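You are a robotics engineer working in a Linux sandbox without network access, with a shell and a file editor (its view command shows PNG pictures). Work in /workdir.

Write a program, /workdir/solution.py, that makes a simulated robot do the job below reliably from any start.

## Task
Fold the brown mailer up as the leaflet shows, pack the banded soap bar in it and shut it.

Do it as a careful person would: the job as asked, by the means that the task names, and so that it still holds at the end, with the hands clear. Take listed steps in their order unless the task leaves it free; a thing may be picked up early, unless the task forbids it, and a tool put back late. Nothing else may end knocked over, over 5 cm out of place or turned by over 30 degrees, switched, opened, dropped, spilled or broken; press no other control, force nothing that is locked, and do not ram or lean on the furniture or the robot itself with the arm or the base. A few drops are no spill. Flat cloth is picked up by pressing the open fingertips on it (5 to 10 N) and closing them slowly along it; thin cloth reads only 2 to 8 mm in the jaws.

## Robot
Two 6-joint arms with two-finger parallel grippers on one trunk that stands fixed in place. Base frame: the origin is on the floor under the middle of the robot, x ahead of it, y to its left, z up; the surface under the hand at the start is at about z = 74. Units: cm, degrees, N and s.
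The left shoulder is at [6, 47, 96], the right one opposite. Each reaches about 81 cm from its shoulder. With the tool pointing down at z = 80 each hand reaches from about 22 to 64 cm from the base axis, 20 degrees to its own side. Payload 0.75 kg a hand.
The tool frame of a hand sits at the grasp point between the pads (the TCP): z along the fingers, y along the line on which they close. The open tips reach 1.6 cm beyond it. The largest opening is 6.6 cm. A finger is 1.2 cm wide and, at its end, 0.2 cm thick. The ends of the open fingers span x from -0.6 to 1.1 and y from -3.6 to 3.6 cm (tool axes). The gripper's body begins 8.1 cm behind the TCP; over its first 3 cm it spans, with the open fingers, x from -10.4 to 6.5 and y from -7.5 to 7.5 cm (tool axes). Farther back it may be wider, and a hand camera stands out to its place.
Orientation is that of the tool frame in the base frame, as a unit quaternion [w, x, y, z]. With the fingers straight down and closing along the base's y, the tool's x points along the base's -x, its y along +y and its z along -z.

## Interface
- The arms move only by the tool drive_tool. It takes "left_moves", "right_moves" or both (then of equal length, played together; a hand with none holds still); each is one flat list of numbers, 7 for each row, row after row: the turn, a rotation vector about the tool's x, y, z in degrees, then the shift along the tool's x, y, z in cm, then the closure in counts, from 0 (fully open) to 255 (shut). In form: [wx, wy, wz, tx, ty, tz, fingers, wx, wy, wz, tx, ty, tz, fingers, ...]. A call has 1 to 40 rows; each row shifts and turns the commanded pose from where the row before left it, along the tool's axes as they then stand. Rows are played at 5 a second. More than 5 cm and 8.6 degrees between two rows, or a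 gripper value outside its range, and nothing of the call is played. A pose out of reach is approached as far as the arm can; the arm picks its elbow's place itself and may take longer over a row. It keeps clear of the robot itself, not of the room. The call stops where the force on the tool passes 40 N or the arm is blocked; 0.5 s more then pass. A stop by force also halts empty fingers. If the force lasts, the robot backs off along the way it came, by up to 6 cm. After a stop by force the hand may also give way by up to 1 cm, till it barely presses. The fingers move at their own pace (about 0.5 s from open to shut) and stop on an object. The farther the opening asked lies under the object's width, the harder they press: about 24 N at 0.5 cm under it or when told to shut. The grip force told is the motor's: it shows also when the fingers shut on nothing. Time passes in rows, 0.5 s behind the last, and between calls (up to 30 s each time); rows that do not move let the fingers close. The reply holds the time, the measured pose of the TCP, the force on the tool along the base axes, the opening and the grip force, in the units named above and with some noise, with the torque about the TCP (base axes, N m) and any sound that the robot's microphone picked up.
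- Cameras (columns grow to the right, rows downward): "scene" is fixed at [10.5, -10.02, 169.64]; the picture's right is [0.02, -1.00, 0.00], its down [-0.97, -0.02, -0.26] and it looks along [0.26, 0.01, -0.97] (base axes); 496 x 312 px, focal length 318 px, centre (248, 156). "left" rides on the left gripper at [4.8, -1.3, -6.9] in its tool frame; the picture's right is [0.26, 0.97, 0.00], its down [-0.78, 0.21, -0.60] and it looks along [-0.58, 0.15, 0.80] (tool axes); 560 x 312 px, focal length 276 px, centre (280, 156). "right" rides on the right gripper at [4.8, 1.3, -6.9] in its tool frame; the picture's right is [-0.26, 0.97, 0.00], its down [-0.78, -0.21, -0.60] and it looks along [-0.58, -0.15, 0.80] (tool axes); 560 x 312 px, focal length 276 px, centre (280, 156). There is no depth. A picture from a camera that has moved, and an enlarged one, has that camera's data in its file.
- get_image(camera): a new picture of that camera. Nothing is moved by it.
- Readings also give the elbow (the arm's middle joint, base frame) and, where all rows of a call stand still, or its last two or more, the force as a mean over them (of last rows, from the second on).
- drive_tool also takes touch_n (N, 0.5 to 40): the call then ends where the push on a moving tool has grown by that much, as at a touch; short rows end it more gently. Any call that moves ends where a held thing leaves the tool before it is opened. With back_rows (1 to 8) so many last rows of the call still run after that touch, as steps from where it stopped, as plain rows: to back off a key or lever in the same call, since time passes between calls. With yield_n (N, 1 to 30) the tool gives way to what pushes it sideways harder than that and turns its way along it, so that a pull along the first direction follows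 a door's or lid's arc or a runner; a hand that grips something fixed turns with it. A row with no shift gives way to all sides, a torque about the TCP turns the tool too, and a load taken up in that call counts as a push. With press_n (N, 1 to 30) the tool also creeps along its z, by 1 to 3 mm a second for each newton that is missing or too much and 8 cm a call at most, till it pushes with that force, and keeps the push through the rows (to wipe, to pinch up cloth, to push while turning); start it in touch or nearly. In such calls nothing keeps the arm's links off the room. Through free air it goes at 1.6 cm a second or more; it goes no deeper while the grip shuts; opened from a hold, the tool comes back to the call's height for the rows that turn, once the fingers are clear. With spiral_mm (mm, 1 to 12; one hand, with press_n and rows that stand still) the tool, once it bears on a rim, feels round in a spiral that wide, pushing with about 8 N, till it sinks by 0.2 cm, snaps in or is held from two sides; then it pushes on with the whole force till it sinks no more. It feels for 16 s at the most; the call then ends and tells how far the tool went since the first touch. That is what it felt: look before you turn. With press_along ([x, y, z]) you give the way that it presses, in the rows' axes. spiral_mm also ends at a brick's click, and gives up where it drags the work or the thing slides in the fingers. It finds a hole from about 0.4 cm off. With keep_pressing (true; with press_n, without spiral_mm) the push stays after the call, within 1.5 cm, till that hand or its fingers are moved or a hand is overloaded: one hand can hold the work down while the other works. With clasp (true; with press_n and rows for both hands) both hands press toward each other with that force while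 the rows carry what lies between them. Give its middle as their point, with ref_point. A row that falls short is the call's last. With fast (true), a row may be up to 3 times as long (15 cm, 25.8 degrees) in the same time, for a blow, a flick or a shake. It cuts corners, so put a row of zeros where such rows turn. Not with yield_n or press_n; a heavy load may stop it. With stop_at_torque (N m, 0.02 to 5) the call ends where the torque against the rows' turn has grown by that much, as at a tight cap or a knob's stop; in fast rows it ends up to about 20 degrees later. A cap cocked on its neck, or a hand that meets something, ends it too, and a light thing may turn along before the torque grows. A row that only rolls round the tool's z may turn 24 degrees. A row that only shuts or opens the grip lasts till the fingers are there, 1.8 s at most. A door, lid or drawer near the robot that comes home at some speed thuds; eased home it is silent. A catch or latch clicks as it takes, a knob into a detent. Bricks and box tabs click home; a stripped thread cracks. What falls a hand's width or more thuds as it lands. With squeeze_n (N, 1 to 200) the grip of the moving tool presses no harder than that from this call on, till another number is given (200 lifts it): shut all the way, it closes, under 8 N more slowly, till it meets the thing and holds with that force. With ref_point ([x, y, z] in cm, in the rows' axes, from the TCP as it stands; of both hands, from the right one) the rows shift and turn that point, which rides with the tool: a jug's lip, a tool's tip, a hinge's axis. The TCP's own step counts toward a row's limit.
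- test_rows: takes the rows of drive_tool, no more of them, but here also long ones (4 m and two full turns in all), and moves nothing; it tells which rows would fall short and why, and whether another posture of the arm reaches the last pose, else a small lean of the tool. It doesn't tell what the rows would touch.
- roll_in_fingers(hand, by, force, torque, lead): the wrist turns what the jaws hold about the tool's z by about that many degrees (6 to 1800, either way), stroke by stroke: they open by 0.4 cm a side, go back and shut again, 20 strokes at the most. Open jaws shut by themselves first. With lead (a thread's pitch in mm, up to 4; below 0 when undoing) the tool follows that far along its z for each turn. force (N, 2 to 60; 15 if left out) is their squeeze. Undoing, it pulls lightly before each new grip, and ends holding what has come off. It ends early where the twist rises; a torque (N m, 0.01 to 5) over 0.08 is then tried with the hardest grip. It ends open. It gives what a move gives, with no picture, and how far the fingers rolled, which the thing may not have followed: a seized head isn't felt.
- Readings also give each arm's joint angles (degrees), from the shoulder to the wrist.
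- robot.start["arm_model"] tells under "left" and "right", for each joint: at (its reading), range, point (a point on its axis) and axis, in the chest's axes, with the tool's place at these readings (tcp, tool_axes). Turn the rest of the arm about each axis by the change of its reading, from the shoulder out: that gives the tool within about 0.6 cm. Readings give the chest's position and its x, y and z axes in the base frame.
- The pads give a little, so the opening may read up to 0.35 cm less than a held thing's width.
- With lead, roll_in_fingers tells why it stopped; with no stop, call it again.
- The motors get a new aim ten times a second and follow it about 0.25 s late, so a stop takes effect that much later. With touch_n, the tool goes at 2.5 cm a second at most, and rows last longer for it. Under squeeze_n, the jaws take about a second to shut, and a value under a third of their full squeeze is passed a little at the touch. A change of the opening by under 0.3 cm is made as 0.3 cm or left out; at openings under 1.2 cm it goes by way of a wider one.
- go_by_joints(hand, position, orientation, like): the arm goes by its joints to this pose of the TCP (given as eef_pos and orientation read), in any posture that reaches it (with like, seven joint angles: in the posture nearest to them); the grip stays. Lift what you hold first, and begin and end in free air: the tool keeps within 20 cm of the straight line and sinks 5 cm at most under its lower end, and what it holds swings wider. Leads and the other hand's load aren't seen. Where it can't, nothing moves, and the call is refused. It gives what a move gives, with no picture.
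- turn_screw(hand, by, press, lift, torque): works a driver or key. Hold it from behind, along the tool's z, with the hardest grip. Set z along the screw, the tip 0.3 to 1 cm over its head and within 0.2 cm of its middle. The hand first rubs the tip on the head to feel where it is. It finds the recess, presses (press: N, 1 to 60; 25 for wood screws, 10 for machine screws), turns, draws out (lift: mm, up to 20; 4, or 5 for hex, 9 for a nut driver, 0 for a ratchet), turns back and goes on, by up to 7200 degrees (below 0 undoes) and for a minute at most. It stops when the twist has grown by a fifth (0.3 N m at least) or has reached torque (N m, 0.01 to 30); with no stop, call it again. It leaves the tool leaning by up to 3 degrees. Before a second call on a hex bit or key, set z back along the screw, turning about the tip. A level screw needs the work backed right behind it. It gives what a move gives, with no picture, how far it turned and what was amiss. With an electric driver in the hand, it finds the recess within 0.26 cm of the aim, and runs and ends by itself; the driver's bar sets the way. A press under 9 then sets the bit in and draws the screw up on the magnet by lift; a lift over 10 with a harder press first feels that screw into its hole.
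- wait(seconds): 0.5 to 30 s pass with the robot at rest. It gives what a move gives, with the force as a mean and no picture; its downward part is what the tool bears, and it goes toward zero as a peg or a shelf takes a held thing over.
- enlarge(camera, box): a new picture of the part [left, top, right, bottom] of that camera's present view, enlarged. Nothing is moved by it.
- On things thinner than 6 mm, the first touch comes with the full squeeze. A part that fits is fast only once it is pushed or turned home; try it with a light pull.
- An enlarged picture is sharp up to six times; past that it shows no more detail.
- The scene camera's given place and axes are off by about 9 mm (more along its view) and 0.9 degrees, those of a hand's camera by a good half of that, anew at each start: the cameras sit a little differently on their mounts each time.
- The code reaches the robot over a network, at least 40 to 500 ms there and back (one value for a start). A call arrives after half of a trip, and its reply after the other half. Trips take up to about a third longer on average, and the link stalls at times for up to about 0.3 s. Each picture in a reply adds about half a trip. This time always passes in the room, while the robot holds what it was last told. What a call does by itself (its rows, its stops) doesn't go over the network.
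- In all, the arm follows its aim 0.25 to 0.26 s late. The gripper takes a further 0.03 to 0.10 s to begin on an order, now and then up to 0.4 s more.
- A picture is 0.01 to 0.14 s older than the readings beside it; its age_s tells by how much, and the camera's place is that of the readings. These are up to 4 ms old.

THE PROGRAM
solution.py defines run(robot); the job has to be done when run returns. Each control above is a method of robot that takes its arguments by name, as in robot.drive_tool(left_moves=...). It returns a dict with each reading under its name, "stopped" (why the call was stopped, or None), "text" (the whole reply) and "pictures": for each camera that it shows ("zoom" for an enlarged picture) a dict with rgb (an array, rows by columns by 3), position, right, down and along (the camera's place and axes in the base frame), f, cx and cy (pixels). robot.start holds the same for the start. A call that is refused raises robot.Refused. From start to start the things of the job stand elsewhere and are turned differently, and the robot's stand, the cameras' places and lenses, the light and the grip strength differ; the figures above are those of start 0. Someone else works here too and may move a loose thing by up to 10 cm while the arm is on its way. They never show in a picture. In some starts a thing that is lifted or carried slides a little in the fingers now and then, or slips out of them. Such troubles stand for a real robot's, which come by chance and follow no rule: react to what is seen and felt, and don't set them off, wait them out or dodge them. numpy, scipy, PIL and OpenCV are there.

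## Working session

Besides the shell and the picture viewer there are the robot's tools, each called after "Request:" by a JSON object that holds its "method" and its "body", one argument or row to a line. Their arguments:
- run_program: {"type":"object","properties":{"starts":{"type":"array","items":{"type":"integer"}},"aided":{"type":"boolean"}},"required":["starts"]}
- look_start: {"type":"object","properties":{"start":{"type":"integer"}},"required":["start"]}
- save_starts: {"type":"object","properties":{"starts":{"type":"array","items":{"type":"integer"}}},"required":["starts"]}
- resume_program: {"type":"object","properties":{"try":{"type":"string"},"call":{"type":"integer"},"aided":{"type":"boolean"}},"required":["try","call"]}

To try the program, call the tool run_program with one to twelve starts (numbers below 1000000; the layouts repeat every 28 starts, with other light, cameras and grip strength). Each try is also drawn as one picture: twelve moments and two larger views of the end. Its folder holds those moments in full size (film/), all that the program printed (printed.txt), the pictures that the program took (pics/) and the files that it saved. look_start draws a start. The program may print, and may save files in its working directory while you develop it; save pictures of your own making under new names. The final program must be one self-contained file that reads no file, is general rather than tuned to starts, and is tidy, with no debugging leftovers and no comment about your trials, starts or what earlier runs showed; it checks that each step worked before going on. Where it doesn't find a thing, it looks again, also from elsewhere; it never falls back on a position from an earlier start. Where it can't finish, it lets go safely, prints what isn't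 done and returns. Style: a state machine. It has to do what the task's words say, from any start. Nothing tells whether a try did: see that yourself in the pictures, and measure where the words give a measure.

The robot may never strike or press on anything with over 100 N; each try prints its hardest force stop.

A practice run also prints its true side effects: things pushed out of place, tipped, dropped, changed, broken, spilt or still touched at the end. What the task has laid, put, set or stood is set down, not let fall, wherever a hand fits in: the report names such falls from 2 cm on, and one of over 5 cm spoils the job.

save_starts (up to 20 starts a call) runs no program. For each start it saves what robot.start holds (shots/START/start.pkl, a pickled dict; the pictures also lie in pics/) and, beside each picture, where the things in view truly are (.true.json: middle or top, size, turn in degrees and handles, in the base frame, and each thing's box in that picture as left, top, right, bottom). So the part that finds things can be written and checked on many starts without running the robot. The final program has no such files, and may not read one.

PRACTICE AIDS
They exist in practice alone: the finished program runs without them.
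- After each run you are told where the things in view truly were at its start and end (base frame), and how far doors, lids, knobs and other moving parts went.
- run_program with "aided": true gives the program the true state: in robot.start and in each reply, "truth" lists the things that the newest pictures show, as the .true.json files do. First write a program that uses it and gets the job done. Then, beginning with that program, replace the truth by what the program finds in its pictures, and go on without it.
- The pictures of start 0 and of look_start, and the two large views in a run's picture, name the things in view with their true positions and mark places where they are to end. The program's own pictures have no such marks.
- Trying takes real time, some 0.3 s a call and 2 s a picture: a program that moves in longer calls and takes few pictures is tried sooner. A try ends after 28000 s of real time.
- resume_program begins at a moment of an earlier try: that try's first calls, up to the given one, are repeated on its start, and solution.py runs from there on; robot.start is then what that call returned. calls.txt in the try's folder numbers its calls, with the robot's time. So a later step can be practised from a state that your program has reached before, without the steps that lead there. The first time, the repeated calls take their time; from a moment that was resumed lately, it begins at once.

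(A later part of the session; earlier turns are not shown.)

```bash
cd /workdir && wc -l dev/*.py && cat dev/task.py
```

```text
    16 dev/an1.py
    26 dev/an2.py
    42 dev/an3.py
    29 dev/an4.py
    22 dev/an5.py
   104 dev/box.py
    51 dev/coll.py
   380 dev/core.py
    81 dev/dbg.py
    10 dev/e1.py
    28 dev/e10.py
    16 dev/e11.py
    19 dev/e2.py
    12 dev/e3.py
    32 dev/e4.py
    28 dev/e5.py
    21 dev/e6.py
    28 dev/e7.py
    29 dev/e8.py
    20 dev/e9.py
    44 dev/earscan.py
     7 dev/exp.py
    33 dev/kin.py
   112 dev/lib0.py
    14 dev/lk.py
    24 dev/scan.py
   311 dev/see.py
   753 dev/task.py
   594 dev/task_v1.py
    71 dev/vis0.py
  2957 total


# ---------------------------------------------------------------- handling the mailer

OTHER = {"left": "right", "right": "left"}


class Work:
    """Hands, eyes and mailer, and the moves that all steps share."""

    def __init__(self, robot):
        self.robot, self.hands = robot, Hands(robot)
        self.eyes, self.box = Eyes(robot, self.hands), None
        self.views, self.loose = [], False

    def on(self, panel, folds, spot, R, grip=None, **more):
        """Aim at a spot of the blank, with these creases folded so far."""
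        return Aim(self.box.point(*spot, panel, folds), R, grip, **more)

    def held(self, name, tilt, bearing, roll):
        """Axes of a hand whose fingers lean by `tilt` toward the lid (bearing 0) or the mailer's far side (90)."""
        return rz(self.box.yaw) @ slanted(name, tilt, bearing, roll)

    def poke(self, panel, folds, spot, R, force=0.0, gap=0.0, finger=0, face=1):
        """Aim that puts a fingertip on the outside (face 1) or inside (-1) of a panel."""
        inward = face * self.box.frame(panel, folds)[0][:, 2]
        corner = np.clip(4 * R.T @ inward, -1, 1) * (0.6, 0.2, 0)
        return self.on(panel, folds, (*spot, CARD * (face < 0)), R, closure(gap), at=finger_tip(finger, gap) + corner, push=force * inward)

    def park(self, stance=WATCH):
        self.hands.travel({name: self.eyes.stance(name, stance, vec(35, 7 * s, TABLE), 35.5) for name, s in SIDE.items()})

    def look(self, *parts):
        """Take the hands away and find the mailer again, these parts newly folded."""
        for stance, reach, swing in ((WATCH, 12, 24), ((15, 40, 40), 16, 60), ((5, 90, 90), 16, 180)):
            self.park(stance)
            self.views = self.eyes.views(self.box)
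            box, fit = track(self.box, self.views, parts, reach, swing)
            self.seen(box, fit, parts)  #DEV
            if fit > 0.65:
                self.box, self.loose = box, True
                return
        raise Lost("the mailer is not seen standing on the table")

    def confirm(self):
        """Before the first touch after a look: is the mailer still where it was seen?"""
        if self.loose:
            box, fit = track(self.box, self.eyes.views(self.box), reach=11, swing=12)
            self.say("   confirm", box.place - self.box.place, round(fit, 2))  #DEV
            if fit > 0.5 and (np.abs(box.place - self.box.place) > (1.0, 1.0, 4.0)).any():
                raise Trouble("the mailer has been moved")
            self.loose = False

    def approach(self, aims, back=6.0, near=1.0):
        """Bring hands from afar to just short of their aims, along the fingers."""
        self.hands.travel({name: aim.but(-back * aim.R[:, 2] + 2 * UP) for name, aim in aims.items()})
        self.hands.move({name: aim.but(-near * aim.R[:, 2]) for name, aim in aims.items()}, step=1.5)
        self.hands.settle(*aims)
        self.confirm()

    def withdraw(self, *names, back=6.0, up=2.0):
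        ways = {}
        for name in names:
            aim = self.hands[name].aim.but(push=(0, 0, 0))
            ways[name] = [aim.but(-0.6 * aim.R[:, 2]), aim.but(-back * aim.R[:, 2] + up * UP)]
        self.hands.move(ways, step=1.5)

    def let_go(self, name, gap=3.0, back=5.0):
        aim = self.hands[name].aim.but(push=(0, 0, 0))
        self.hands.move({name: [aim, aim.but(grip=closure(gap))]}, free=False, dwell=2)
        self.withdraw(name, back=back)

    def hold(self, name, aim, force=20.0):
        """Hold the mailer down with shut fingertips."""
        self.approach({name: aim})
        self.hands.move({name: [aim, aim.but(push=(0, 0, -force))]}, step=0.5, free=False)

    def hold_floor(self, name, x, y, R):
        self.hold(name, Aim(self.box.point(x, y, CARD), R, SHUT))

    def together(self, name, way, step=1.0):
        """Move a hand that works on the mailer, while the hand that holds it down pushes back."""
        holder = self.hands[OTHER[name]].aim
        braced = [holder.but(push=holder.push * UP - 0.85 * aim.push * (1, 1, 0)) for aim in way]
        self.hands.move({name: way, OTHER[name]: braced}, step=step, free=False)

    def shut_on_card(self, name, aim):
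        self.hands.move({name: aim}, step=0.8, free=False, dwell=3)
        if not 0.05 < self.hands[name].gap < 0.6:
            raise Trouble(f"the {name} hand did not get hold of the card")

    def pinch_front(self, name, y, slant=0.0, camera=1):
        """Take the standing front wall by its faces at `y`, the hand slanting out to its own side."""
        box, upright = self.box, {"front": 89}
        axes = box.frame("front", upright)[0]
        R = tool_axes(axes @ vec(cos(slant), -SIDE[name] * sin(slant), 0), axes @ vec(0, camera * SIDE[name], 0))
        pinch = self.on("front", upright, (-7.6, y, CARD / 2), R, SHUT)
        self.approach({name: pinch.but(box.way(-3.5 * cos(box.folds["front"]), 0, 0), grip=closure(4.5))}, near=0.0)
        self.shut_on_card(name, pinch)
        return pinch

    def tip_up(self, name, pinch, pivots, angle):
        """Tip the mailer about two of its corners; gives the way back."""
        first, second = (self.box.point(*corner, 0) for corner in pivots)
        swings = [turn(unit(second - first) * a) for a in np.linspace(0, angle, 4)]
        way = [pinch.but(point=first + S @ (pinch.point - first), R=S @ pinch.R) for S in swings]
        self.hands.move({name: way}, step=0.6, free=False)
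        return way[::-1]

    def drag(self, place):
        """Press a fingertip of each hand on the flat blank and draw it to a place."""
        box, hands = self.box, self.hands
        halfway = vec(*place[:2], box.yaw + 0.3 * (place[2] - box.yaw))
        spots, axes = {}, {}
        for name, s in SIDE.items():
            spots[name] = min(((x, 10.5 * s, CARD) for x in (-3.5, 0, 3.5, 7.5)), key=lambda spot: abs(box.point(*spot)[0] - 35))
            leans = [slanted(name, tilt, 80, 0) for tilt in (12, 22, 32, 42)]
            beyond = box.point(*spots[name]) + (1.5, -1.5 * s, 2)
            axes[name] = next((R for R in leans if hands[name].reaches(Aim(beyond, R))), leans[-1])

        def aims(where, force=0.0):
            return {name: Aim(Mailer(*where).point(*spots[name]), axes[name], SHUT, push=-force * UP) for name in HANDS}
        self.approach(aims(box.place))
        hands.move(aims(box.place), step=0.5, free=False)
        way = [aims(where, 9) for where in [*np.linspace(box.place, halfway, 4), *np.linspace(halfway, place, 4)[1:]]]
        hands.move({name: [both[name] for both in way] for name in HANDS}, step=0.6, free=False, dwell=2)
        lead = dict.fromkeys(HANDS, np.zeros(3))
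        for _ in range(4):
            short = {name: (aim.point - hands[name].where()) * (1, 1, 0) for name, aim in way[-1].items()}
            if max(map(np.linalg.norm, short.values())) < 0.3:
                break
            lead = {name: lead[name] + short[name] for name in HANDS}
            hands.move({name: aim.but(lead[name]) for name, aim in way[-1].items()}, step=0.6, free=False, dwell=2)
        hands.move(way[-1], free=False)
        self.box = Mailer(*place, box.folds)
        self.withdraw(*HANDS)

    def slide(self, name, place):
        """Slide the mailer over the table with the hand that holds it."""
        aim, box = self.hands[name].aim, self.box
        way = []
        for x, y, yaw in np.linspace(box.place, place, 5):
            R = rz(yaw - box.yaw)
            way.append(aim.but(point=vec(x, y, TABLE) + R @ (aim.point - box.centre), R=R @ aim.R, push=(0, 0, 0)))
        self.hands.move({name: way}, step=0.8, free=False)
        self.box = Mailer(*place, box.folds)

    def bring_to(self, place):
        """Move the mailer to where both hands can work on it, unless it is there."""
        for slack in (1.0, 1.0, 1.5, 2.0):
            if (np.abs(self.box.place - place) < slack * vec(1.3, 1.6, 4.0)).all():
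                return
            if self.box.folds["front"] < 45:
                self.drag(place)
            else:
                name = "left" if self.box.centre[1] > -5 else "right"
                self.pinch_front(name, 3.0 * SIDE[name], 26, -1)
                self.slide(name, place)
                self.let_go(name, back=8)
            self.look("front", "back")
        raise Trouble("the mailer does not stay where it is put")

    def back_off(self):
        """After a step that went wrong: open both hands and draw them out along their fingers."""
        for name in HANDS:
            try:
                self.hands[name].rest()
                self.hands.move({name: self.hands[name].aim.but(grip=OPEN)}, free=False, dwell=3, squeeze_n=200)
                if self.hands[name].where(TIP)[2] < TABLE + 21:
                    self.withdraw(name, back=7, up=3)
            except Trouble as trouble:
                print(f"while backing off: {trouble}")
        self.park()
        self.hands.agree()


# ---------------------------------------------------------------- the steps

# Where the mailer lies (x, y, heading) while the walls go up, for the right side wall, and for packing
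FOLDING, TURNED, PACKING = vec(35.5, 1.0, 10.0), vec(35.5, 2.5, -12.0), vec(32.3, -2.0, 0.0)
# How the hand is held while it turns an ear: (ear's angle, lean, bearing, roll)
EAR_HANDS = {
    "left back ear": ((-20, 42, 105, -120), (20, 42, 92, -135), (90, 46, 90, -180), (138, 50, 88, -192)),
    "right back ear": ((-20, 46, 80, 60), (90, 46, 75, 60), (140, 48, 70, 62)),
    "left front ear": ((-20, 14, 100, -180), (138, 18, 100, -180)),
    "right front ear": ((-20, 14, 50, -80), (90, 15, 75, -90), (140, 20, 95, -90)),
}
# Where and how the other hand holds the floor down meanwhile: (x, y, lean, bearing, roll)
EAR_HOLDS = {"left": (-0.8, 3.6, 15, 75, -180), "right": (-1.0, -2.5, 20, 52, -90)}


def spring_back(peak):
    """The angle that a crease keeps after it was folded so far."""
    return 0.62 * peak - 5.5 * np.sign(peak)


class Job(Work):
    """The leaflet's steps. Card springs back, so each crease is folded well past where it is to stay."""

    def survey(self):
        """Find the flat blank, and learn from it where the hands and cameras truly are."""
        eyes, hands = self.eyes, self.hands
        aside = {name: Aim((32, 2 + 30 * s, 94), DOWN, OPEN) for name, s in SIDE.items()}

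        def blank(views):
            return follow(search(Mailer(35, -4, 0), views, 21, 180, 1.5), views)
        hands.travel(aside)
        box, fit = blank([eyes.scene_view(vec(38, -5, TABLE), 32)])
        if fit < 0.7:
            self.park()
            box, fit = blank([eyes.hand_view("left")])
            hands.travel(aside)
        sightings = {}
        for name in HANDS:
            sightings[name] = eyes.sightings(name, box)
            hands.travel({name: aside[name]})
            view = eyes.scene_view(box.point(5, 0, 0), 23)
            again, fit = blank([view])
            self.say("   survey", box.place, again.place, round(fit, 2), len(sightings[name]))  #DEV
            if len(sightings[name]) < 7:
                raise Trouble("the flat blank was not seen well enough")
            if fit > 0.7 and np.linalg.norm(again.centre - box.centre) > 0.8:
                raise Trouble("the blank has been moved")
        box, miss = eyes.calibrate(box, sightings)
        self.say("   calibrated", box.place, round(miss, 2), *(hands[name].offsets for name in HANDS))  #DEV
        if miss > 0.3:
            raise Trouble("the views of the blank do not agree")
        if locate_camera(view, box):
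            eyes.scene.pose = view.pose
        self.box = box
        self.anchor()  #DEV

    # -- front and back walls

    def pad(self, along, camera):
        """Axes of an open hand whose outer pad faces the front wall's edge, and which finger that is."""
        out = self.box.way(-1, 0, 0)
        edge = cross(out, UP) * camera
        R = turn(4 * cross(UP, out)) @ tool_axes(-UP * cos(along) - edge * sin(along), edge)
        return R, int(np.sign(R[:, 1] @ out))

    def pry_front(self, top):
        """Seat a pad on the table against the front wall's edge, and lift the edge by friction."""
        box, hands = self.box, self.hands
        R, finger = self.pad(0, -1)

        def aim(angle, off=0.0, force=0.0, up=0.0):
            axes = box.frame("front", {"front": angle})[0]
            return self.on("front", {"front": angle}, (-10.6 - off, -2.3, 0), R, closure(5.0), at=finger_tip(finger, 5.0),
                           push=force * axes[:, 0] + up * axes[:, 2])
        if np.linalg.norm(hands["right"].where() - aim(0).point) > 6:
            self.approach({"right": aim(0, 0.5)})
        else:
            hands.move({"right": aim(0, 0.5).but(0.8 * UP)}, step=1.0)
            hands.settle("right")
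        seat = [aim(0, 0.5), aim(0, 0.5, 0, -7), aim(0, 0, 0, -7), aim(0, 0, 4, -7), aim(0, 0, 8, -7), aim(0, 0, 8, -16)]
        self.together("right", seat, step=0.4)
        self.together("right", [aim(0, 0, 8)] + [aim(a, 0, 8, 3) for a in np.linspace(2, top, 6)], step=0.6)
        self.note("pried", "right")  #DEV
        self.together("right", [aim(top, 0, 4), aim(top), aim(top, 1.5)])

    def sweep_front(self, begin):
        """Push the lifted front wall over, with a pad behind its edge, and let it spring back."""
        box, hands = self.box, self.hands
        (R, finger), overlap = self.pad(15, -1), 1.1

        def aim(angle, off=0.0, load=0.0):
            gap, axes = np.interp(angle, (30, 100), (5.0, 2.5)), box.frame("front", {"front": angle})[0]
            result = self.on("front", {"front": angle}, (-10.6 + (angle > 90) * overlap, -4.5, 0), R, closure(gap), at=finger_tip(finger, gap))
            result.point += box.way(-off, 0, 0) - (angle <= 90) * overlap * UP
            result.point[2] = max(result.point[2], TABLE + 0.35)
            result.push = load * (5 * axes[:, 2] + np.interp(angle, (20, 50), (6.0, 1.5)) * axes[:, 0])
            return result
        clear = aim(begin, 1.5)
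        if np.linalg.norm(hands["right"].where() - clear.point) > 8:
            hands.travel({"right": clear.but((overlap + 3) * UP)})
        hands.move({"right": [clear.but((overlap + 1) * UP), clear]}, step=1.5)
        self.together("right", [aim(begin), aim(begin + 1, 0, 1)] + [aim(a, 0, 1) for a in np.linspace(begin + 8, 143, 9)], step=1.5)
        self.robot.wait(seconds=3)
        self.note("swept", "right")  #DEV
< truncated lines 313-482 >
... step=0.3, free=False, dwell=3)
                hands.move({name: squeeze}, step=0.3, free=False)
                self.note("lifted", name)  #DEV
            hands.move({name: squeeze}, free=False, dwell=3, squeeze_n=11)
            for depth in (0.8, 1.4):
                if arm.gap < 1.3 and not hands.clicks:
                    hands.move({name: squeeze.but(-depth * UP, push=-12 * depth * UP)}, step=0.3, free=False, dwell=2)
            hands.move({name: Aim(arm.where(TIP), squeeze.R, SHUT)}, free=False, squeeze_n=200)
            self.note("latched", name)  #DEV
            if hands.clicks:
                box.folds.update(side_folds(name, *LOCKED), front=89, back=89)
                return
        raise Trouble(f"the {name} tab did not click")

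    def fold_side(self, name):
        box, other = self.box, OTHER[name]
        if box.locked(f"{name} outer"):
            return
        pinch = self.pinch_front(other, 3.0 * SIDE[other], 26, -1)
        self.hands.move({other: pinch.but(push=(0, 0, -14))}, free=False)
        if not box.locked(f"{other} outer"):
            self.right_back_wall(name)
        if box.folds[f"{name} outer"] < 25:
            self.raise_side(name, pinch)
        self.roll_side(name)
        self.latch_side(name)
        self.let_go(other, back=8)
        if name == "left":
            self.slide(name, TURNED)
        self.let_go(name, gap=4.0, back=8)

    # -- packing

    def open_lid(self):
        """Push the lid back, so that it stays out of the way."""
        box, hands, peak = self.box, self.hands, -80

        def aim(angle, force=0.0):
            R = self.held("right", np.interp(-angle, (0, 60), (55, 45)), 5, 0)
            return self.poke("lid", {"lid": angle}, (19.6, -3.5), R, force, face=-1)
        pinch = self.pinch_front("left", 3.0, 26, -1)
        if (np.abs(box.place - PACKING) > (0.5, 0.5, 2.0)).any():
            self.slide("left", PACKING)
            box, pinch = self.box, hands["left"].aim
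        hands.move({"left": pinch.but(push=(0, 0, -14))}, free=False)
        before = aim(20)
        hands.travel({"right": before.but(-8 * before.R[:, 2])})
        hands.move({"right": before})
        self.together("right", [aim(a, 1.5) for a in np.linspace(0, peak, 7)], step=1.2)
        self.robot.wait(seconds=3)
        self.note("opened", "right")  #DEV
        self.together("right", [aim(a) for a in np.linspace(peak + 10, -15, 4)], step=2.5)
        box.folds["lid"] = spring_back(peak)
        self.withdraw("right")
        self.let_go("left", back=8)

    def sight_soap(self):
        """Find the soap bar from afar, then look at it closely from above."""
        hands, eyes = self.hands, self.eyes
        soap = find_soap([eyes.scene_view(vec(38, -18, TABLE), 26)]) or find_soap(self.views[:1])
        places = [soap.centre] if soap else []
        for target in places + [vec(x, y, TABLE) for x, y in ((32, -27), (46, -27), (46, -15), (28, -15))]:
            for _ in range(3):
                hands.travel({"right": eyes.stance("right", (8, 45, 0), target + 2 * UP, 27)})
                soap = find_soap([eyes.hand_view("right")])
                self.say("   soap", soap, self.soap())  #DEV
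                if not soap:
                    break
                if soap.miss < 0.25 and np.linalg.norm(soap.centre - target) < 3:
                    return soap
                target = soap.centre
        raise Trouble("the soap bar is not in sight")

    def take_soap(self, soap):
        hands = self.hands
        take = Aim(soap.centre + 1.1 * UP, rz(soap.yaw) @ DOWN, OPEN)
        hands.travel({"right": take.but(11 * UP)})
        hands.move({"right": take.but(6 * UP)})
        hands.settle("right")
        near = find_soap([self.eyes.hand_view("right")])
        self.say("   near", near)  #DEV
        if not near or np.linalg.norm(near.centre - soap.centre) > 2.5:
            raise Trouble("the soap bar has been moved")
        hands.move({"right": take.but(2.5 * UP)}, step=1.0)
        hands.settle("right")
        hands.move({"right": take}, step=0.8)
        hands.move({"right": take.but(grip=SHUT)}, free=False, dwell=6, squeeze_n=14)
        self.check_soap(soap)
        hands.move({"right": take.but(10 * UP, grip=SHUT)}, step=1.5, free=False)
        self.check_soap(soap)

    def check_soap(self, soap):
        self.say("   gap", self.hands["right"].gap)  #DEV
        if abs(self.hands["right"].gap - soap.width) > 0.5:
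            raise Trouble("the soap bar is not between the fingers")

    def pack_soap(self):
        """Carry the soap bar in over the side wall, in front of the lid's wing, and set it down on the floor."""
        box, hands = self.box, self.hands
        if soap_inside(box, self.views):
            return
        soap = self.sight_soap()
        self.take_soap(soap)
        put = Aim(box.point(0, 0, CARD + 1.1), rz(box.yaw + 90) @ DOWN, SHUT)
        hands.travel({"right": put.but(box.way(-1, -22, 8.5))})
        self.check_soap(soap)
        hands.move({"right": [put.but(box.way(-1, -5, 8.0)), put.but(6.5 * UP)]}, step=1.5)
        hands.settle("right")
        self.check_soap(soap)
        hands.move({"right": put.but(0.8 * UP)}, step=0.8)
        hands.move({"right": put.but(push=(0, 0, -4))}, step=0.3, free=False)
        self.note("down", "right")  #DEV
        hands.move({"right": put.but(grip=closure(5.7))}, free=False, dwell=3, squeeze_n=200)
        hands.move({"right": [put.but(6.5 * UP, grip=None), put.but(box.way(-1, -22, 9), grip=None)]}, step=1.5)

    # -- the lid

    def flap_grip(self, name, panel, angle, grip=SHUT):
        """Aim of a hand that holds the tuck flap or a wing by its faces."""
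        s, folds = SIDE[name], {panel: angle}
        spot, slant, camera = ((23.0, 3.8 * s), 60, 1) if panel == "tuck" else ((14.8, 9.7 * s), 63, -1)
        axes = self.box.frame(panel, folds)[0]
        R = tool_axes(axes @ vec(-cos(slant), -s * sin(slant), 0), axes @ vec(camera, 0, 0))
        return self.on(panel, folds, (*spot, CARD / 2), R, grip)

    def take_flap(self, name, panel):
        angle = self.box.folds[panel]
        self.approach({name: self.flap_grip(name, panel, angle, closure(5.0))}, near=0.0)
        self.shut_on_card(name, self.flap_grip(name, panel, angle))

    def twist(self, name, panel, peak):
        """Take a flap, turn it about its crease, ease it back and let go."""
        box, hands, rest = self.box, self.hands, spring_back(peak) - 2
        self.take_flap(name, panel)
        hands.move({name: [self.flap_grip(name, panel, a) for a in np.linspace(box.folds[panel], peak, 12)]}, step=1.2, free=False)
        self.robot.wait(seconds=3)
        self.note("twisted", name)  #DEV
        hands.move({name: [self.flap_grip(name, panel, a) for a in np.linspace(peak, rest, 5)]}, step=2.0, free=False)
        box.folds[panel] = rest
        self.let_go(name)

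    def crimp(self, name):
        """Push a half-folded wing over with one finger, squeeze it onto the lid and let it spring back."""
        box, hands, s, panel = self.box, self.hands, SIDE[name], f"{name} wing"
        lid, lever = box.frame("lid")[0], 3.1
        R = tool_axes(lid @ vec(-sin(18), -s * cos(18), 0), -lid[:, 0])
        finger = int(np.sign(R[:, 1] @ lid[:, 2]))

        def aim(angle, force=0.0):
            gap = lever * sin(max(angle, 90)) + np.interp(angle, (95, 115), (1.5, 0.5))
            return self.poke(panel, {panel: angle}, (15.2, s * (7.72 + lever)), R, 0, gap, finger).but(push=-force * s * lid[:, 1])

        def jaws(gap):
            return self.on("lid", {}, (15.2, s * (7.72 - lever), gap / 2), R, closure(gap))
        begin = min(box.folds[panel], 60)
        self.approach({name: aim(begin - 25)}, back=2.5, near=0.0)
        hands.move({name: [aim(a, 4) for a in np.linspace(begin, 130, 7)]}, step=0.8, free=False)
        hands.move({name: [aim(150, 2), jaws(1.1)]}, step=0.8, free=False)
        self.robot.wait(seconds=3)
        self.note("crimped", name)  #DEV
        hands.move({name: [jaws(4.5), jaws(FULL_GAP).but(-0.5 * lid[:, 2])]}, step=0.5, free=False)
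        box.folds[panel] = 94
        self.withdraw(name, back=7, up=0)

    def fold_tuck(self):
        """The tuck flap stays short of square, so that it springs against the front wall and keeps the lid shut."""
        self.take_flap("left", "left wing")
        self.twist("right", "tuck", 120)
        self.let_go("left")

    def fold_wing(self, name):
        box, other, panel = self.box, OTHER[name], f"{name} wing"
        self.take_flap(other, f"{other} wing")
        if box.folds[panel] < 45:
            self.twist(name, panel, 100)
        self.crimp(name)
        self.let_go(other, back=7)

    def lower_lid(self):
        """Push the lid over from behind, so that it comes to rest leaning forward."""
        box, hands = self.box, self.hands

        def aim(lid, force=0.0):
            R = self.held("right", np.interp(lid, (-40, 50), (55, 40)), np.interp(lid, (-40, 50), (108, 100)), 0)
            return self.poke("lid", {"lid": lid}, (18.8, -3.0), R, force)
        begin = box.folds["lid"]
        self.approach({"right": aim(begin - 12)}, back=4.0, near=0.0)
        hands.move({"right": [aim(a, 1.2) for a in np.linspace(begin, 60, 9)]}, step=1.2, free=False)
        self.robot.wait(seconds=2)
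        self.note("lowered", "right")  #DEV
        hands.move({"right": [aim(a) for a in (45, 30, 12)]}, step=1.5, free=False)
        box.folds["lid"] = 24
        hands.move({"right": aim(12).but(6 * UP)})

    def astride(self, lid, tuck=None, front=3.2, force=0.0, drive=0.0, tilt=0.0):
        """Aim of the right hand with one fingertip on the lid and the other on the tuck flap, or open if `tuck` is None."""
        box, folds = self.box, {"lid": lid, "tuck": tuck or 180 - lid}
        rear, sideways = box.point(17.9, 1.5, 0, "lid", folds), box.way(0, 1, 0)
        across = rear - box.point(20.6 + front, 1.5, 0, "tuck", folds) if tuck else FULL_GAP * box.way(cos(tilt), 0, sin(tilt))
        gap, R = np.linalg.norm(across), tool_axes(cos(20) * cross(sideways, unit(across)) + sin(20) * sideways, -sideways)
        return Aim(rear, R, closure(gap), at=finger_tip(int(np.sign(R[:, 1] @ across)), gap) - (0.5, 0, 0),
                   push=force * box.frame("lid", folds)[0][:, 2] + box.way(drive, 0, 0))

    def shut_lid(self):
        """Pinch the tuck flap in while the lid comes down, till it is behind the front wall; then press the lid home."""
        box, hands = self.box, self.hands
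        R = self.held("left", 57, 90, 0)
        self.hold("left", Aim(box.point(-3.6, 8.3, 5.9), R, SHUT, at=TIP + (0, -0.2 * np.sign(R[2, 1]), 0)), 16)
        if box.folds["lid"] < 15:
            self.lower_lid()
        lid, tuck = min(box.folds["lid"] + 5, 42), box.folds["tuck"]
        self.approach({"right": self.astride(lid, tuck)}, back=3.0)
        hands.move({"right": [self.astride(lid, tuck), self.astride(42, tuck + 6, force=2)]}, step=0.5, free=False)
        way = np.linspace((44, tuck + 14, 1.0), (54, 113, 3.4), 5)
        hands.move({"right": [self.astride(a, t, force=2, drive=drive) for a, t, drive in way]}, step=0.5, free=False, dwell=2)
        self.note("tucked", "right")  #DEV
        way = (58, 3.2), (63, 3.0), (68, 2.5), (72, 2.0)
        hands.move({"right": [self.astride(a, 113, front, force=2, drive=3) for a, front in way]}, step=0.5, free=False)
        hands.move({"right": self.astride(74, force=3)}, step=0.5, free=False)
        self.withdraw("left")
        self.note("74", "right")  #DEV
        hands.move({"right": [self.astride(80, force=4), self.astride(90, force=5, tilt=-5), self.astride(90, force=16, tilt=-5)]}, step=0.5, free=False)
        self.robot.wait(seconds=3)
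        self.note("pressed", "right")  #DEV
        box.folds.update(lid=91, tuck=88)
        self.withdraw("right")
        self.robot.wait(seconds=5)


# ---------------------------------------------------------------- the state machine

State = namedtuple("State", "task place act parts done")
EAR_IN = 45
TRIES = 4


def folded(**ranges):
    """Test that these panels' folds lie within their ranges."""
    return lambda job: all(low <= job.box.folds[panel.replace("_", " ")] <= high for panel, (low, high) in ranges.items())


def ears_state(side):
    ears = [f"{side} front ear", f"{side} back ear"]
    return State(f"fold the {side} ears in", FOLDING, lambda job: job.fold_ears(side), ["front", "back", *ears],
                 folded(**dict.fromkeys(ears, (EAR_IN, 130))))


def side_state(side, place):
    return State(f"roll the {side} wall in", place, lambda job: job.fold_side(side), ["front", "back", side],
                 lambda job: job.box.locked(f"{side} outer"))


def wing_state(side):
    return State(f"fold the {side} wing", PACKING, lambda job: job.fold_wing(side), ["lid", f"{side} wing"],
                 folded(**{f"{side} wing": (82, 120)}))


STATES = [
    State("find the flat mailer", None, Job.survey, [], lambda job: True),
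    State("raise the front wall", FOLDING, Job.raise_front, ["front"], folded(front=(62, 110))),
    State("raise the back wall", FOLDING, Job.raise_back, ["front", "back", "lid"], folded(back=(60, 110))),
    State("crease the back wall", FOLDING, Job.crease_back, ["back", "lid", "left back ear", "right back ear"], folded(back=(78, 110))),
    ears_state("left"),
    ears_state("right"),
    side_state("left", FOLDING),
    side_state("right", TURNED),
    State("open the lid wide", None, Job.open_lid, ["lid"], folded(lid=(-60, -33))),
    State("pack the soap bar", PACKING, Job.pack_soap, ["lid"], lambda job: soap_inside(job.box, job.views)),
    State("fold the tuck flap", PACKING, Job.fold_tuck, ["lid", "tuck"], folded(tuck=(52, 90))),
    wing_state("right"),
    wing_state("left"),
    State("shut the lid", PACKING, Job.shut_lid, ["lid", "tuck"], folded(lid=(85, 100), tuck=(80, 110))),
]


def attempt(job, state):
    """One go at a state: put the mailer in place, act, look; tells whether the state's work is seen done."""
    try:
        if state.place is not None:
            job.bring_to(state.place)
        state.act(job)
        job.look(*state.parts)
        return state.done(job)
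    except Trouble as trouble:
        print(f"{state.task}: {trouble}")
        job.say("TROUBLE", state.task, trouble)  #DEV
        job.note("trouble", force=True)  #DEV
        job.back_off()
        if job.box:
            job.look(*state.parts)
        return False


def run(robot):
    job, index, tries = Job(robot), 0, 0
    try:
        while index < len(STATES) and tries < TRIES:
            index, tries = (index + 1, 0) if attempt(job, STATES[index]) else (index, tries + 1)
    except (Lost, Trouble, robot.Refused) as trouble:
        print(trouble)
    if index < len(STATES):
        print("not done:", ", ".join(state.task for state in STATES[index:]))
    else:
        print("the soap bar is packed and the mailer is shut")
```

```bash
cd /workdir && cat dev/core.py
```

```text
from collections import namedtuple

import cv2
import numpy as np
from scipy import ndimage
from scipy.optimize import least_squares
from scipy.spatial.transform import Rotation

HANDS = ("left", "right")
SIDE = {"left": 1, "right": -1}
TABLE = 74.0
UP = np.array([0.0, 0.0, 1.0])


class Trouble(Exception):
    """A step did not come out as it should; it may be tried again."""


class Lost(Exception):
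    """The job cannot go on."""


# ---------------------------------------------------------------- geometry

def vec(*values):
    return np.array(values, float)


def unit(v):
    v = np.asarray(v, float)
    return v / np.linalg.norm(v)


def cross(a, b):
    return a[..., [1, 2, 0]] * b[..., [2, 0, 1]] - a[..., [2, 0, 1]] * b[..., [1, 2, 0]]


def turn(rotvec):
    """Rotation matrix of a rotation vector given in degrees."""
    x, y, z = rotvec
    size = (x * x + y * y + z * z) ** 0.5
    if size < 1e-9:
        return np.eye(3)
    k = np.array([[0, -z, y], [z, 0, -x], [-y, x, 0]]) / size
    angle = np.radians(size)
    return np.eye(3) + np.sin(angle) * k + (1 - np.cos(angle)) * (k @ k)


def rotvec(R):
    """Rotation vector, in degrees, of a rotation matrix."""
    v = vec(R[2, 1] - R[1, 2], R[0, 2] - R[2, 0], R[1, 0] - R[0, 1]) / 2
    sine, cosine = np.sqrt(v @ v), (R[0, 0] + R[1, 1] + R[2, 2] - 1) / 2
    if cosine < -0.9:
        return np.degrees(Rotation.from_matrix(R).as_rotvec())
    return np.degrees(v * (np.arctan2(sine, cosine) / sine if sine > 1e-9 else 1.0))


def rx(a):
    return turn((a, 0, 0))


def ry(a):
    return turn((0, a, 0))


def rz(a):
    return turn((0, 0, a))


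def sin(a):
    return np.sin(np.radians(a))


def cos(a):
    return np.cos(np.radians(a))


def wrap(a):
    return (a + 180.0) % 360.0 - 180.0


def tool_axes(z, x):
    """Tool frame with the fingers along z and its x axis as near to x as can be."""
    z = unit(z)
    x = np.asarray(x, float)
    x = unit(x - z * (x @ z))
    return np.column_stack([x, cross(z, x), z])


def lean(forward, sideways):
    """Direction of fingers that point down, tipped this far ahead and to the left (degrees)."""
    size = np.hypot(forward, sideways)
    return vec(forward * sin(size) / max(size, 1e-9), sideways * sin(size) / max(size, 1e-9), -cos(size))


def slanted(name, tilt, bearing, roll):
    """Axes of a hand whose fingers lean by `tilt` ahead (bearing 0) or toward the other hand's side (90)."""
    s = SIDE[name]
    return tool_axes(lean(tilt * cos(bearing), -s * tilt * sin(bearing)), (-1, 0, 0)) @ rz(s * roll)


DOWN = tool_axes((0, 0, -1), (-1, 0, 0))


# ---------------------------------------------------------------- arms

JOINTS = [0, 1, 3, 4, 5, 6]
FRICTION = vec(0.15, 0.75, 0.25, 0.15, 0.25, 0.15)       # lag of each joint, degrees
STIFFNESS = vec(43, 265, 227, 10.4, 37, 10.4) * 1.5      # N m / rad
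FULL_GAP = 6.6
OPEN, SHUT = 0, 255
TIP = vec(0.45, 0.0, 1.6)                                # end of the shut fingers, tool axes


def finger_tip(finger, gap=FULL_GAP):
    """End of the pad of the finger on the tool's +y (1) or -y (-1) side."""
    return TIP + vec(0, finger * gap / 2, 0)


def closure(gap):
    return float(np.clip(SHUT * (1 - gap / FULL_GAP), OPEN, SHUT))


class Aim:
    """Where the tool point `at` is to be, the tool's axes, the closure, and the push there (N)."""

    def __init__(self, point, R, grip=None, at=TIP, push=(0, 0, 0)):
        self.point, self.R, self.grip = np.array(point, float), R, grip
        self.at, self.push = np.array(at, float), np.array(push, float)

    @property
    def tcp(self):
        return self.point - self.R @ self.at

    def but(self, shift=(0, 0, 0), **changes):
        fields = dict(point=self.point + shift, R=self.R, grip=self.grip, at=self.at, push=self.push)
        return Aim(**{**fields, **changes})


class Arm:
    """One arm: its kinematics, its calibration, and what it was last told."""

    def __init__(self, name, start):
        model = start["arm_model"][name]
        chest = vec(*start["chest position"])
        self.name = name
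        self.zero = vec(*model["at"])[JOINTS]
        self.limits = np.array(model["range"], float)[JOINTS]
        self.axes = np.array([unit(model["axis"][j]) for j in JOINTS])
        self.points = np.array(model["point"], float)[JOINTS] + chest
        self.home = (vec(*model["tcp"]) + chest, Rotation.from_matrix(np.array(model["tool_axes"]).T).as_matrix())
        self.offsets, self.shift = np.zeros(6), np.zeros(3)     # true angles and base against the readings
        self.bias, self.friction = np.zeros(6), FRICTION.copy()  # what a command has to lead by
        self.read(start)
        self.command = self.chain(self.q)[:2]
        self.aim = Aim(*self.pose(), OPEN, at=(0, 0, 0))
        self.goal = self.q.copy()

    def read(self, reply):
        w, x, y, z = reply[self.name + "_orientation"]
        angles = vec(*reply[self.name + "_joint angles"])[JOINTS]
        self.q = self.solve(vec(*reply[self.name + "_eef_pos"]), Rotation.from_quat([x, y, z, w]).as_matrix(), angles)
        self.gap = reply[self.name + "_finger_gap"]
        self.force = vec(*reply[self.name + "_ft_force"])  #DEV

    def correct(self, offsets, shift):
        self.offsets, self.shift = offsets, shift
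        self.rest()

    def rest(self):
        """Take the place where the hand is for its aim."""
        self.goal, self.aim = self.q.copy(), Aim(*self.pose(), self.aim.grip, at=(0, 0, 0))

    def chain(self, q):
        R, t = np.eye(3), np.zeros(3)
        axes, points = np.empty((6, 3)), np.empty((6, 3))
        for j in range(6):
            axes[j], points[j] = R @ self.axes[j], R @ self.points[j] + t
            R = R @ turn(self.axes[j] * (q[j] - self.zero[j]))
            t = points[j] - R @ self.points[j]
        return R @ self.home[0] + t, R @ self.home[1], axes, points

    def solve(self, p, R, q):
        q = np.array(q, float)
        for _ in range(30):
            p1, R1, axes, points = self.chain(q)
            error = np.concatenate([p - p1, 20 * np.radians(rotvec(R @ R1.T))])
            if error @ error < 1e-5:
                break
            J = np.vstack([cross(axes, p1 - points).T, 20 * axes.T])
            step = np.linalg.solve(J.T @ J + 0.01 * np.eye(6), J.T @ error)
            q += np.degrees(step * min(1.0, 0.4 / max(np.abs(step).max(), 1e-9)))
        return q

    def pose(self, q=None):
        """True pose of the TCP at these joint readings."""
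        p, R = self.chain((self.q if q is None else q) + self.offsets)[:2]
        return p + self.shift, R

    def where(self, at=None):
        p, R = self.pose()
        return p + R @ (self.aim.at if at is None else at)

    def miss(self):
        """From the aim to where its tool point truly is."""
        return self.where() - self.aim.point

    def posture(self, p, R):
        """Rough joint angles for a pose: elbow up, wrist bent downward."""
        wrist = p - 20 * R[:, 2] - self.points[1]
        reach = np.linalg.norm(wrist)
        half = np.degrees(np.arccos(min(reach / 60.6, 1.0)))
        rise = np.degrees(np.arcsin(wrist[2] / reach))
        q = vec(np.degrees(np.arctan2(wrist[1], wrist[0])) * self.axes[0, 2], 78.7 - rise - half, 2 * half + 11.3, 0, 0, 0)
        axes = self.chain(q)[2]
        forearm = unit(axes[3] * np.sign(axes[3] @ wrist))
        under = cross(axes[4], forearm)
        q[3] = np.degrees(np.arctan2(R[:, 2] @ cross(axes[3], under), R[:, 2] @ under))
        q[4] = np.degrees(np.arccos(np.clip(R[:, 2] @ forearm, -1, 1)))
        _, bent, axes, _ = self.chain(q)
        q[5] = rotvec(R @ bent.T) @ axes[5]
        return q

    def readings_for(self, p, R, near=None):
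        seed = self.posture(p - self.shift, R) if near is None else near + self.offsets
        q = self.solve(p - self.shift, R, seed) - self.offsets
        beyond = (q < self.limits[:, 0] + 2) | (q > self.limits[:, 1] - 2)
        if beyond.any() or np.linalg.norm(self.pose(q)[0] - p) > 0.1:
            raise Trouble(f"the {self.name} hand does not reach {np.round(p, 1)}")
        return q

    def reaches(self, aim):
        """Whether the hand gets there with the elbow still bent."""
        try:
            return self.readings_for(aim.tcp, aim.R)[2] > 42
        except Trouble:
            return False

    def give(self, q, at, push):
        """How far the joints yield to their own weight and to a push at a tool point (degrees)."""
        p, R, axes, points = self.chain(q)
        levers = cross(axes, p + R @ at - points) / 100
        sag = cross(axes, p - 10 * R[:, 2] - points)[:, 2] * vec(0, 0.017, 0.02, 0.04, 0.05, 0)
        return np.degrees(levers @ push / STIFFNESS) + sag


class Hands:
    """Both arms, driven along true poses with their friction and sag made up for."""

    def __init__(self, robot):
        self.robot = robot
        self.arms = {name: Arm(name, robot.start) for name in HANDS}
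        for arm in self.arms.values():
            arm.bias = -arm.give(arm.q, TIP, np.zeros(3))
        self.clicks = 0

    def __getitem__(self, name):
        return self.arms[name]

    def take(self, reply):
        self.reply = reply
        self.clicks += "click" in reply.get("heard", "")
        for arm in self.arms.values():
            arm.read(reply)

    def _trace(self, ways, step):
        """Joint readings, tool point, push and closure for every row of the ways."""
        rows = {name: [] for name in ways}
        last = {name: self[name].aim for name in ways}
        q = {name: self[name].goal for name in ways}
        for i in range(max(len(way) for way in ways.values())):
            legs, count = {}, 1
            for name, way in ways.items():
                a, b = last[name], way[min(i, len(way) - 1)]
                b = b.but(grip=a.grip) if b.grip is None else b
                begin, swing = a.tcp + a.R @ b.at, rotvec(a.R.T @ b.R)
                legs[name], last[name] = (a, b, begin, swing), b
                count = max(count, np.linalg.norm(b.point - begin) / step, np.linalg.norm(swing) / min(6.5, 6 * step),
                            np.linalg.norm(b.push - a.push) / 8)
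            count = int(np.ceil(count - 1e-6))
            for name, (a, b, begin, swing) in legs.items():
                for f in np.arange(1, count + 1) / count:
                    R = a.R @ turn(swing * f)
                    q[name] = self[name].readings_for(begin + (b.point - begin) * f - R @ b.at, R, q[name])
                    rows[name].append((q[name], b.at, a.push + (b.push - a.push) * f, a.grip + (b.grip - a.grip) * f))
        return rows, last

    def _shorten(self, commands):
        """The same commands with rows put in wherever one would step too far."""
        short = {name: [] for name in commands}
        last = {name: self[name].command for name in commands}
        for row in zip(*commands.values()):
            steps = {name: (p - last[name][0], rotvec(last[name][1].T @ R), grip) for name, (p, R, grip) in zip(commands, row)}
            count = int(max(max(np.linalg.norm(shift) / 4.8, np.linalg.norm(swing) / 8.4) for shift, swing, _ in steps.values())) + 1
            for name, (shift, swing, grip) in steps.items():
                p, R = last[name]
                short[name] += [(p + shift * f, R @ turn(swing * f), grip) for f in np.arange(1, count + 1) / count]
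                last[name] = short[name][-1][:2]
        return short

    def _play(self, commands, **options):
        """Send commanded poses (p, R, closure), as many for each hand, as rows."""
        commands = self._shorten(commands)
        count = len(next(iter(commands.values())))
        for first in range(0, count, 40):
            moves, ends = {}, {}
            for name, poses in commands.items():
                (p0, R0), flat = self[name].command, []
                for p, R, grip in poses[first:first + 40]:
                    flat += [*rotvec(R0.T @ R), *(R0.T @ (p - p0)), grip]
                    p0, R0 = p, R
                moves[name + "_moves"], ends[name] = [float(v) for v in flat], (p0, R0)
            self.take(self.robot.drive_tool(**moves, **options))
            if self.reply["stopped"] or "out of reach" in self.reply["text"]:
                for name in commands:
                    self[name].rest()
                    self[name].command = self[name].chain(self[name].q)[:2]
                raise Trouble(self.reply["stopped"] or "a pose was out of reach")
            for name in commands:
                self[name].command = ends[name]

    def agree(self):
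        """Make the robot's commanded poses the ones kept here, after a move that fell short."""
        for name, arm in self.arms.items():
            p, R = arm.command
            x, y, z, w = Rotation.from_matrix(R).as_quat()
            self.take(self.robot.go_by_joints(hand=name, position=[float(v) for v in p], orientation=[float(v) for v in (w, x, y, z)]))

    def _follow(self, rows, last, free, dwell, **options):
        commands, slip = {}, {}
        for name, trace in rows.items():
            arm, poses = self[name], []
            before, slip[name] = arm.q if free else arm.goal, np.zeros(6)
            for q, at, push, grip in trace:
                slip[name] = np.clip(slip[name] + (q - before) / 0.05, -1, 1)
                rest, before = q + arm.bias + arm.give(q, at, push), q
                poses.append((*arm.chain(rest + arm.friction * slip[name])[:2], grip))
            commands[name] = poses + poses[-1:] * dwell + [(*arm.chain(rest)[:2], grip)]
        self._play(commands, **options)
        for name, trace in rows.items():
            arm = self[name]
            arm.aim, arm.goal = last[name], trace[-1][0]
            if free:
                short = np.clip(arm.goal - arm.q, -1.0, 1.0)
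                arm.bias += 0.35 * short
                arm.friction = np.clip(arm.friction + 0.15 * short * slip[name], 0.3 * FRICTION, 2.5 * FRICTION)

    def move(self, ways, step=2.5, free=True, dwell=1, **options):
        """Move each named hand straight through its aims, `step` cm a row. In free air the miss is learnt."""
        ways = {name: [way] if isinstance(way, Aim) else list(way) for name, way in ways.items()}
        self._follow(*self._trace(ways, step), free, dwell, **options)

    def travel(self, ways):
        """Swing each named hand through its aims by the joints."""
        ways = {name: [way] if isinstance(way, Aim) else list(way) for name, way in ways.items()}
        rows, last = {name: [] for name in ways}, {name: self[name].aim for name in ways}
        q = {name: self[name].goal for name in ways}
        for i in range(max(len(way) for way in ways.values())):
            legs, count = {}, 1
            for name, way in ways.items():
                arm, a, b = self[name], last[name], way[min(i, len(way) - 1)]
                last[name] = b = b.but(grip=a.grip) if b.grip is None else b
                legs[name] = (q[name], arm.readings_for(b.tcp, b.R), a.grip, b)
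                q[name] = legs[name][1]
                poses = [arm.chain(v)[:2] for v in np.linspace(*legs[name][:2], 9)]
                for (p0, R0), (p1, R1) in zip(poses, poses[1:]):
                    count = max(count, 8 * np.linalg.norm(p1 - p0) / 3.0, 8 * np.linalg.norm(rotvec(R0.T @ R1)) / 6.5)
            count = int(np.ceil(count))
            for name, (begin, end, grip, b) in legs.items():
                rows[name] += [(begin + (end - begin) * f, b.at, np.zeros(3), grip + (b.grip - grip) * f)
                               for f in np.arange(1, count + 1) / count]
        self._follow(rows, last, True, 1)

    def settle(self, *names, within=0.12):
        """Bring hands that stand in free air onto their aims."""
        for _ in range(6):
            off = [name for name in names if np.linalg.norm(self[name].miss()) > within]
            if not off:
                return
            self.move({name: self[name].aim for name in off})
```

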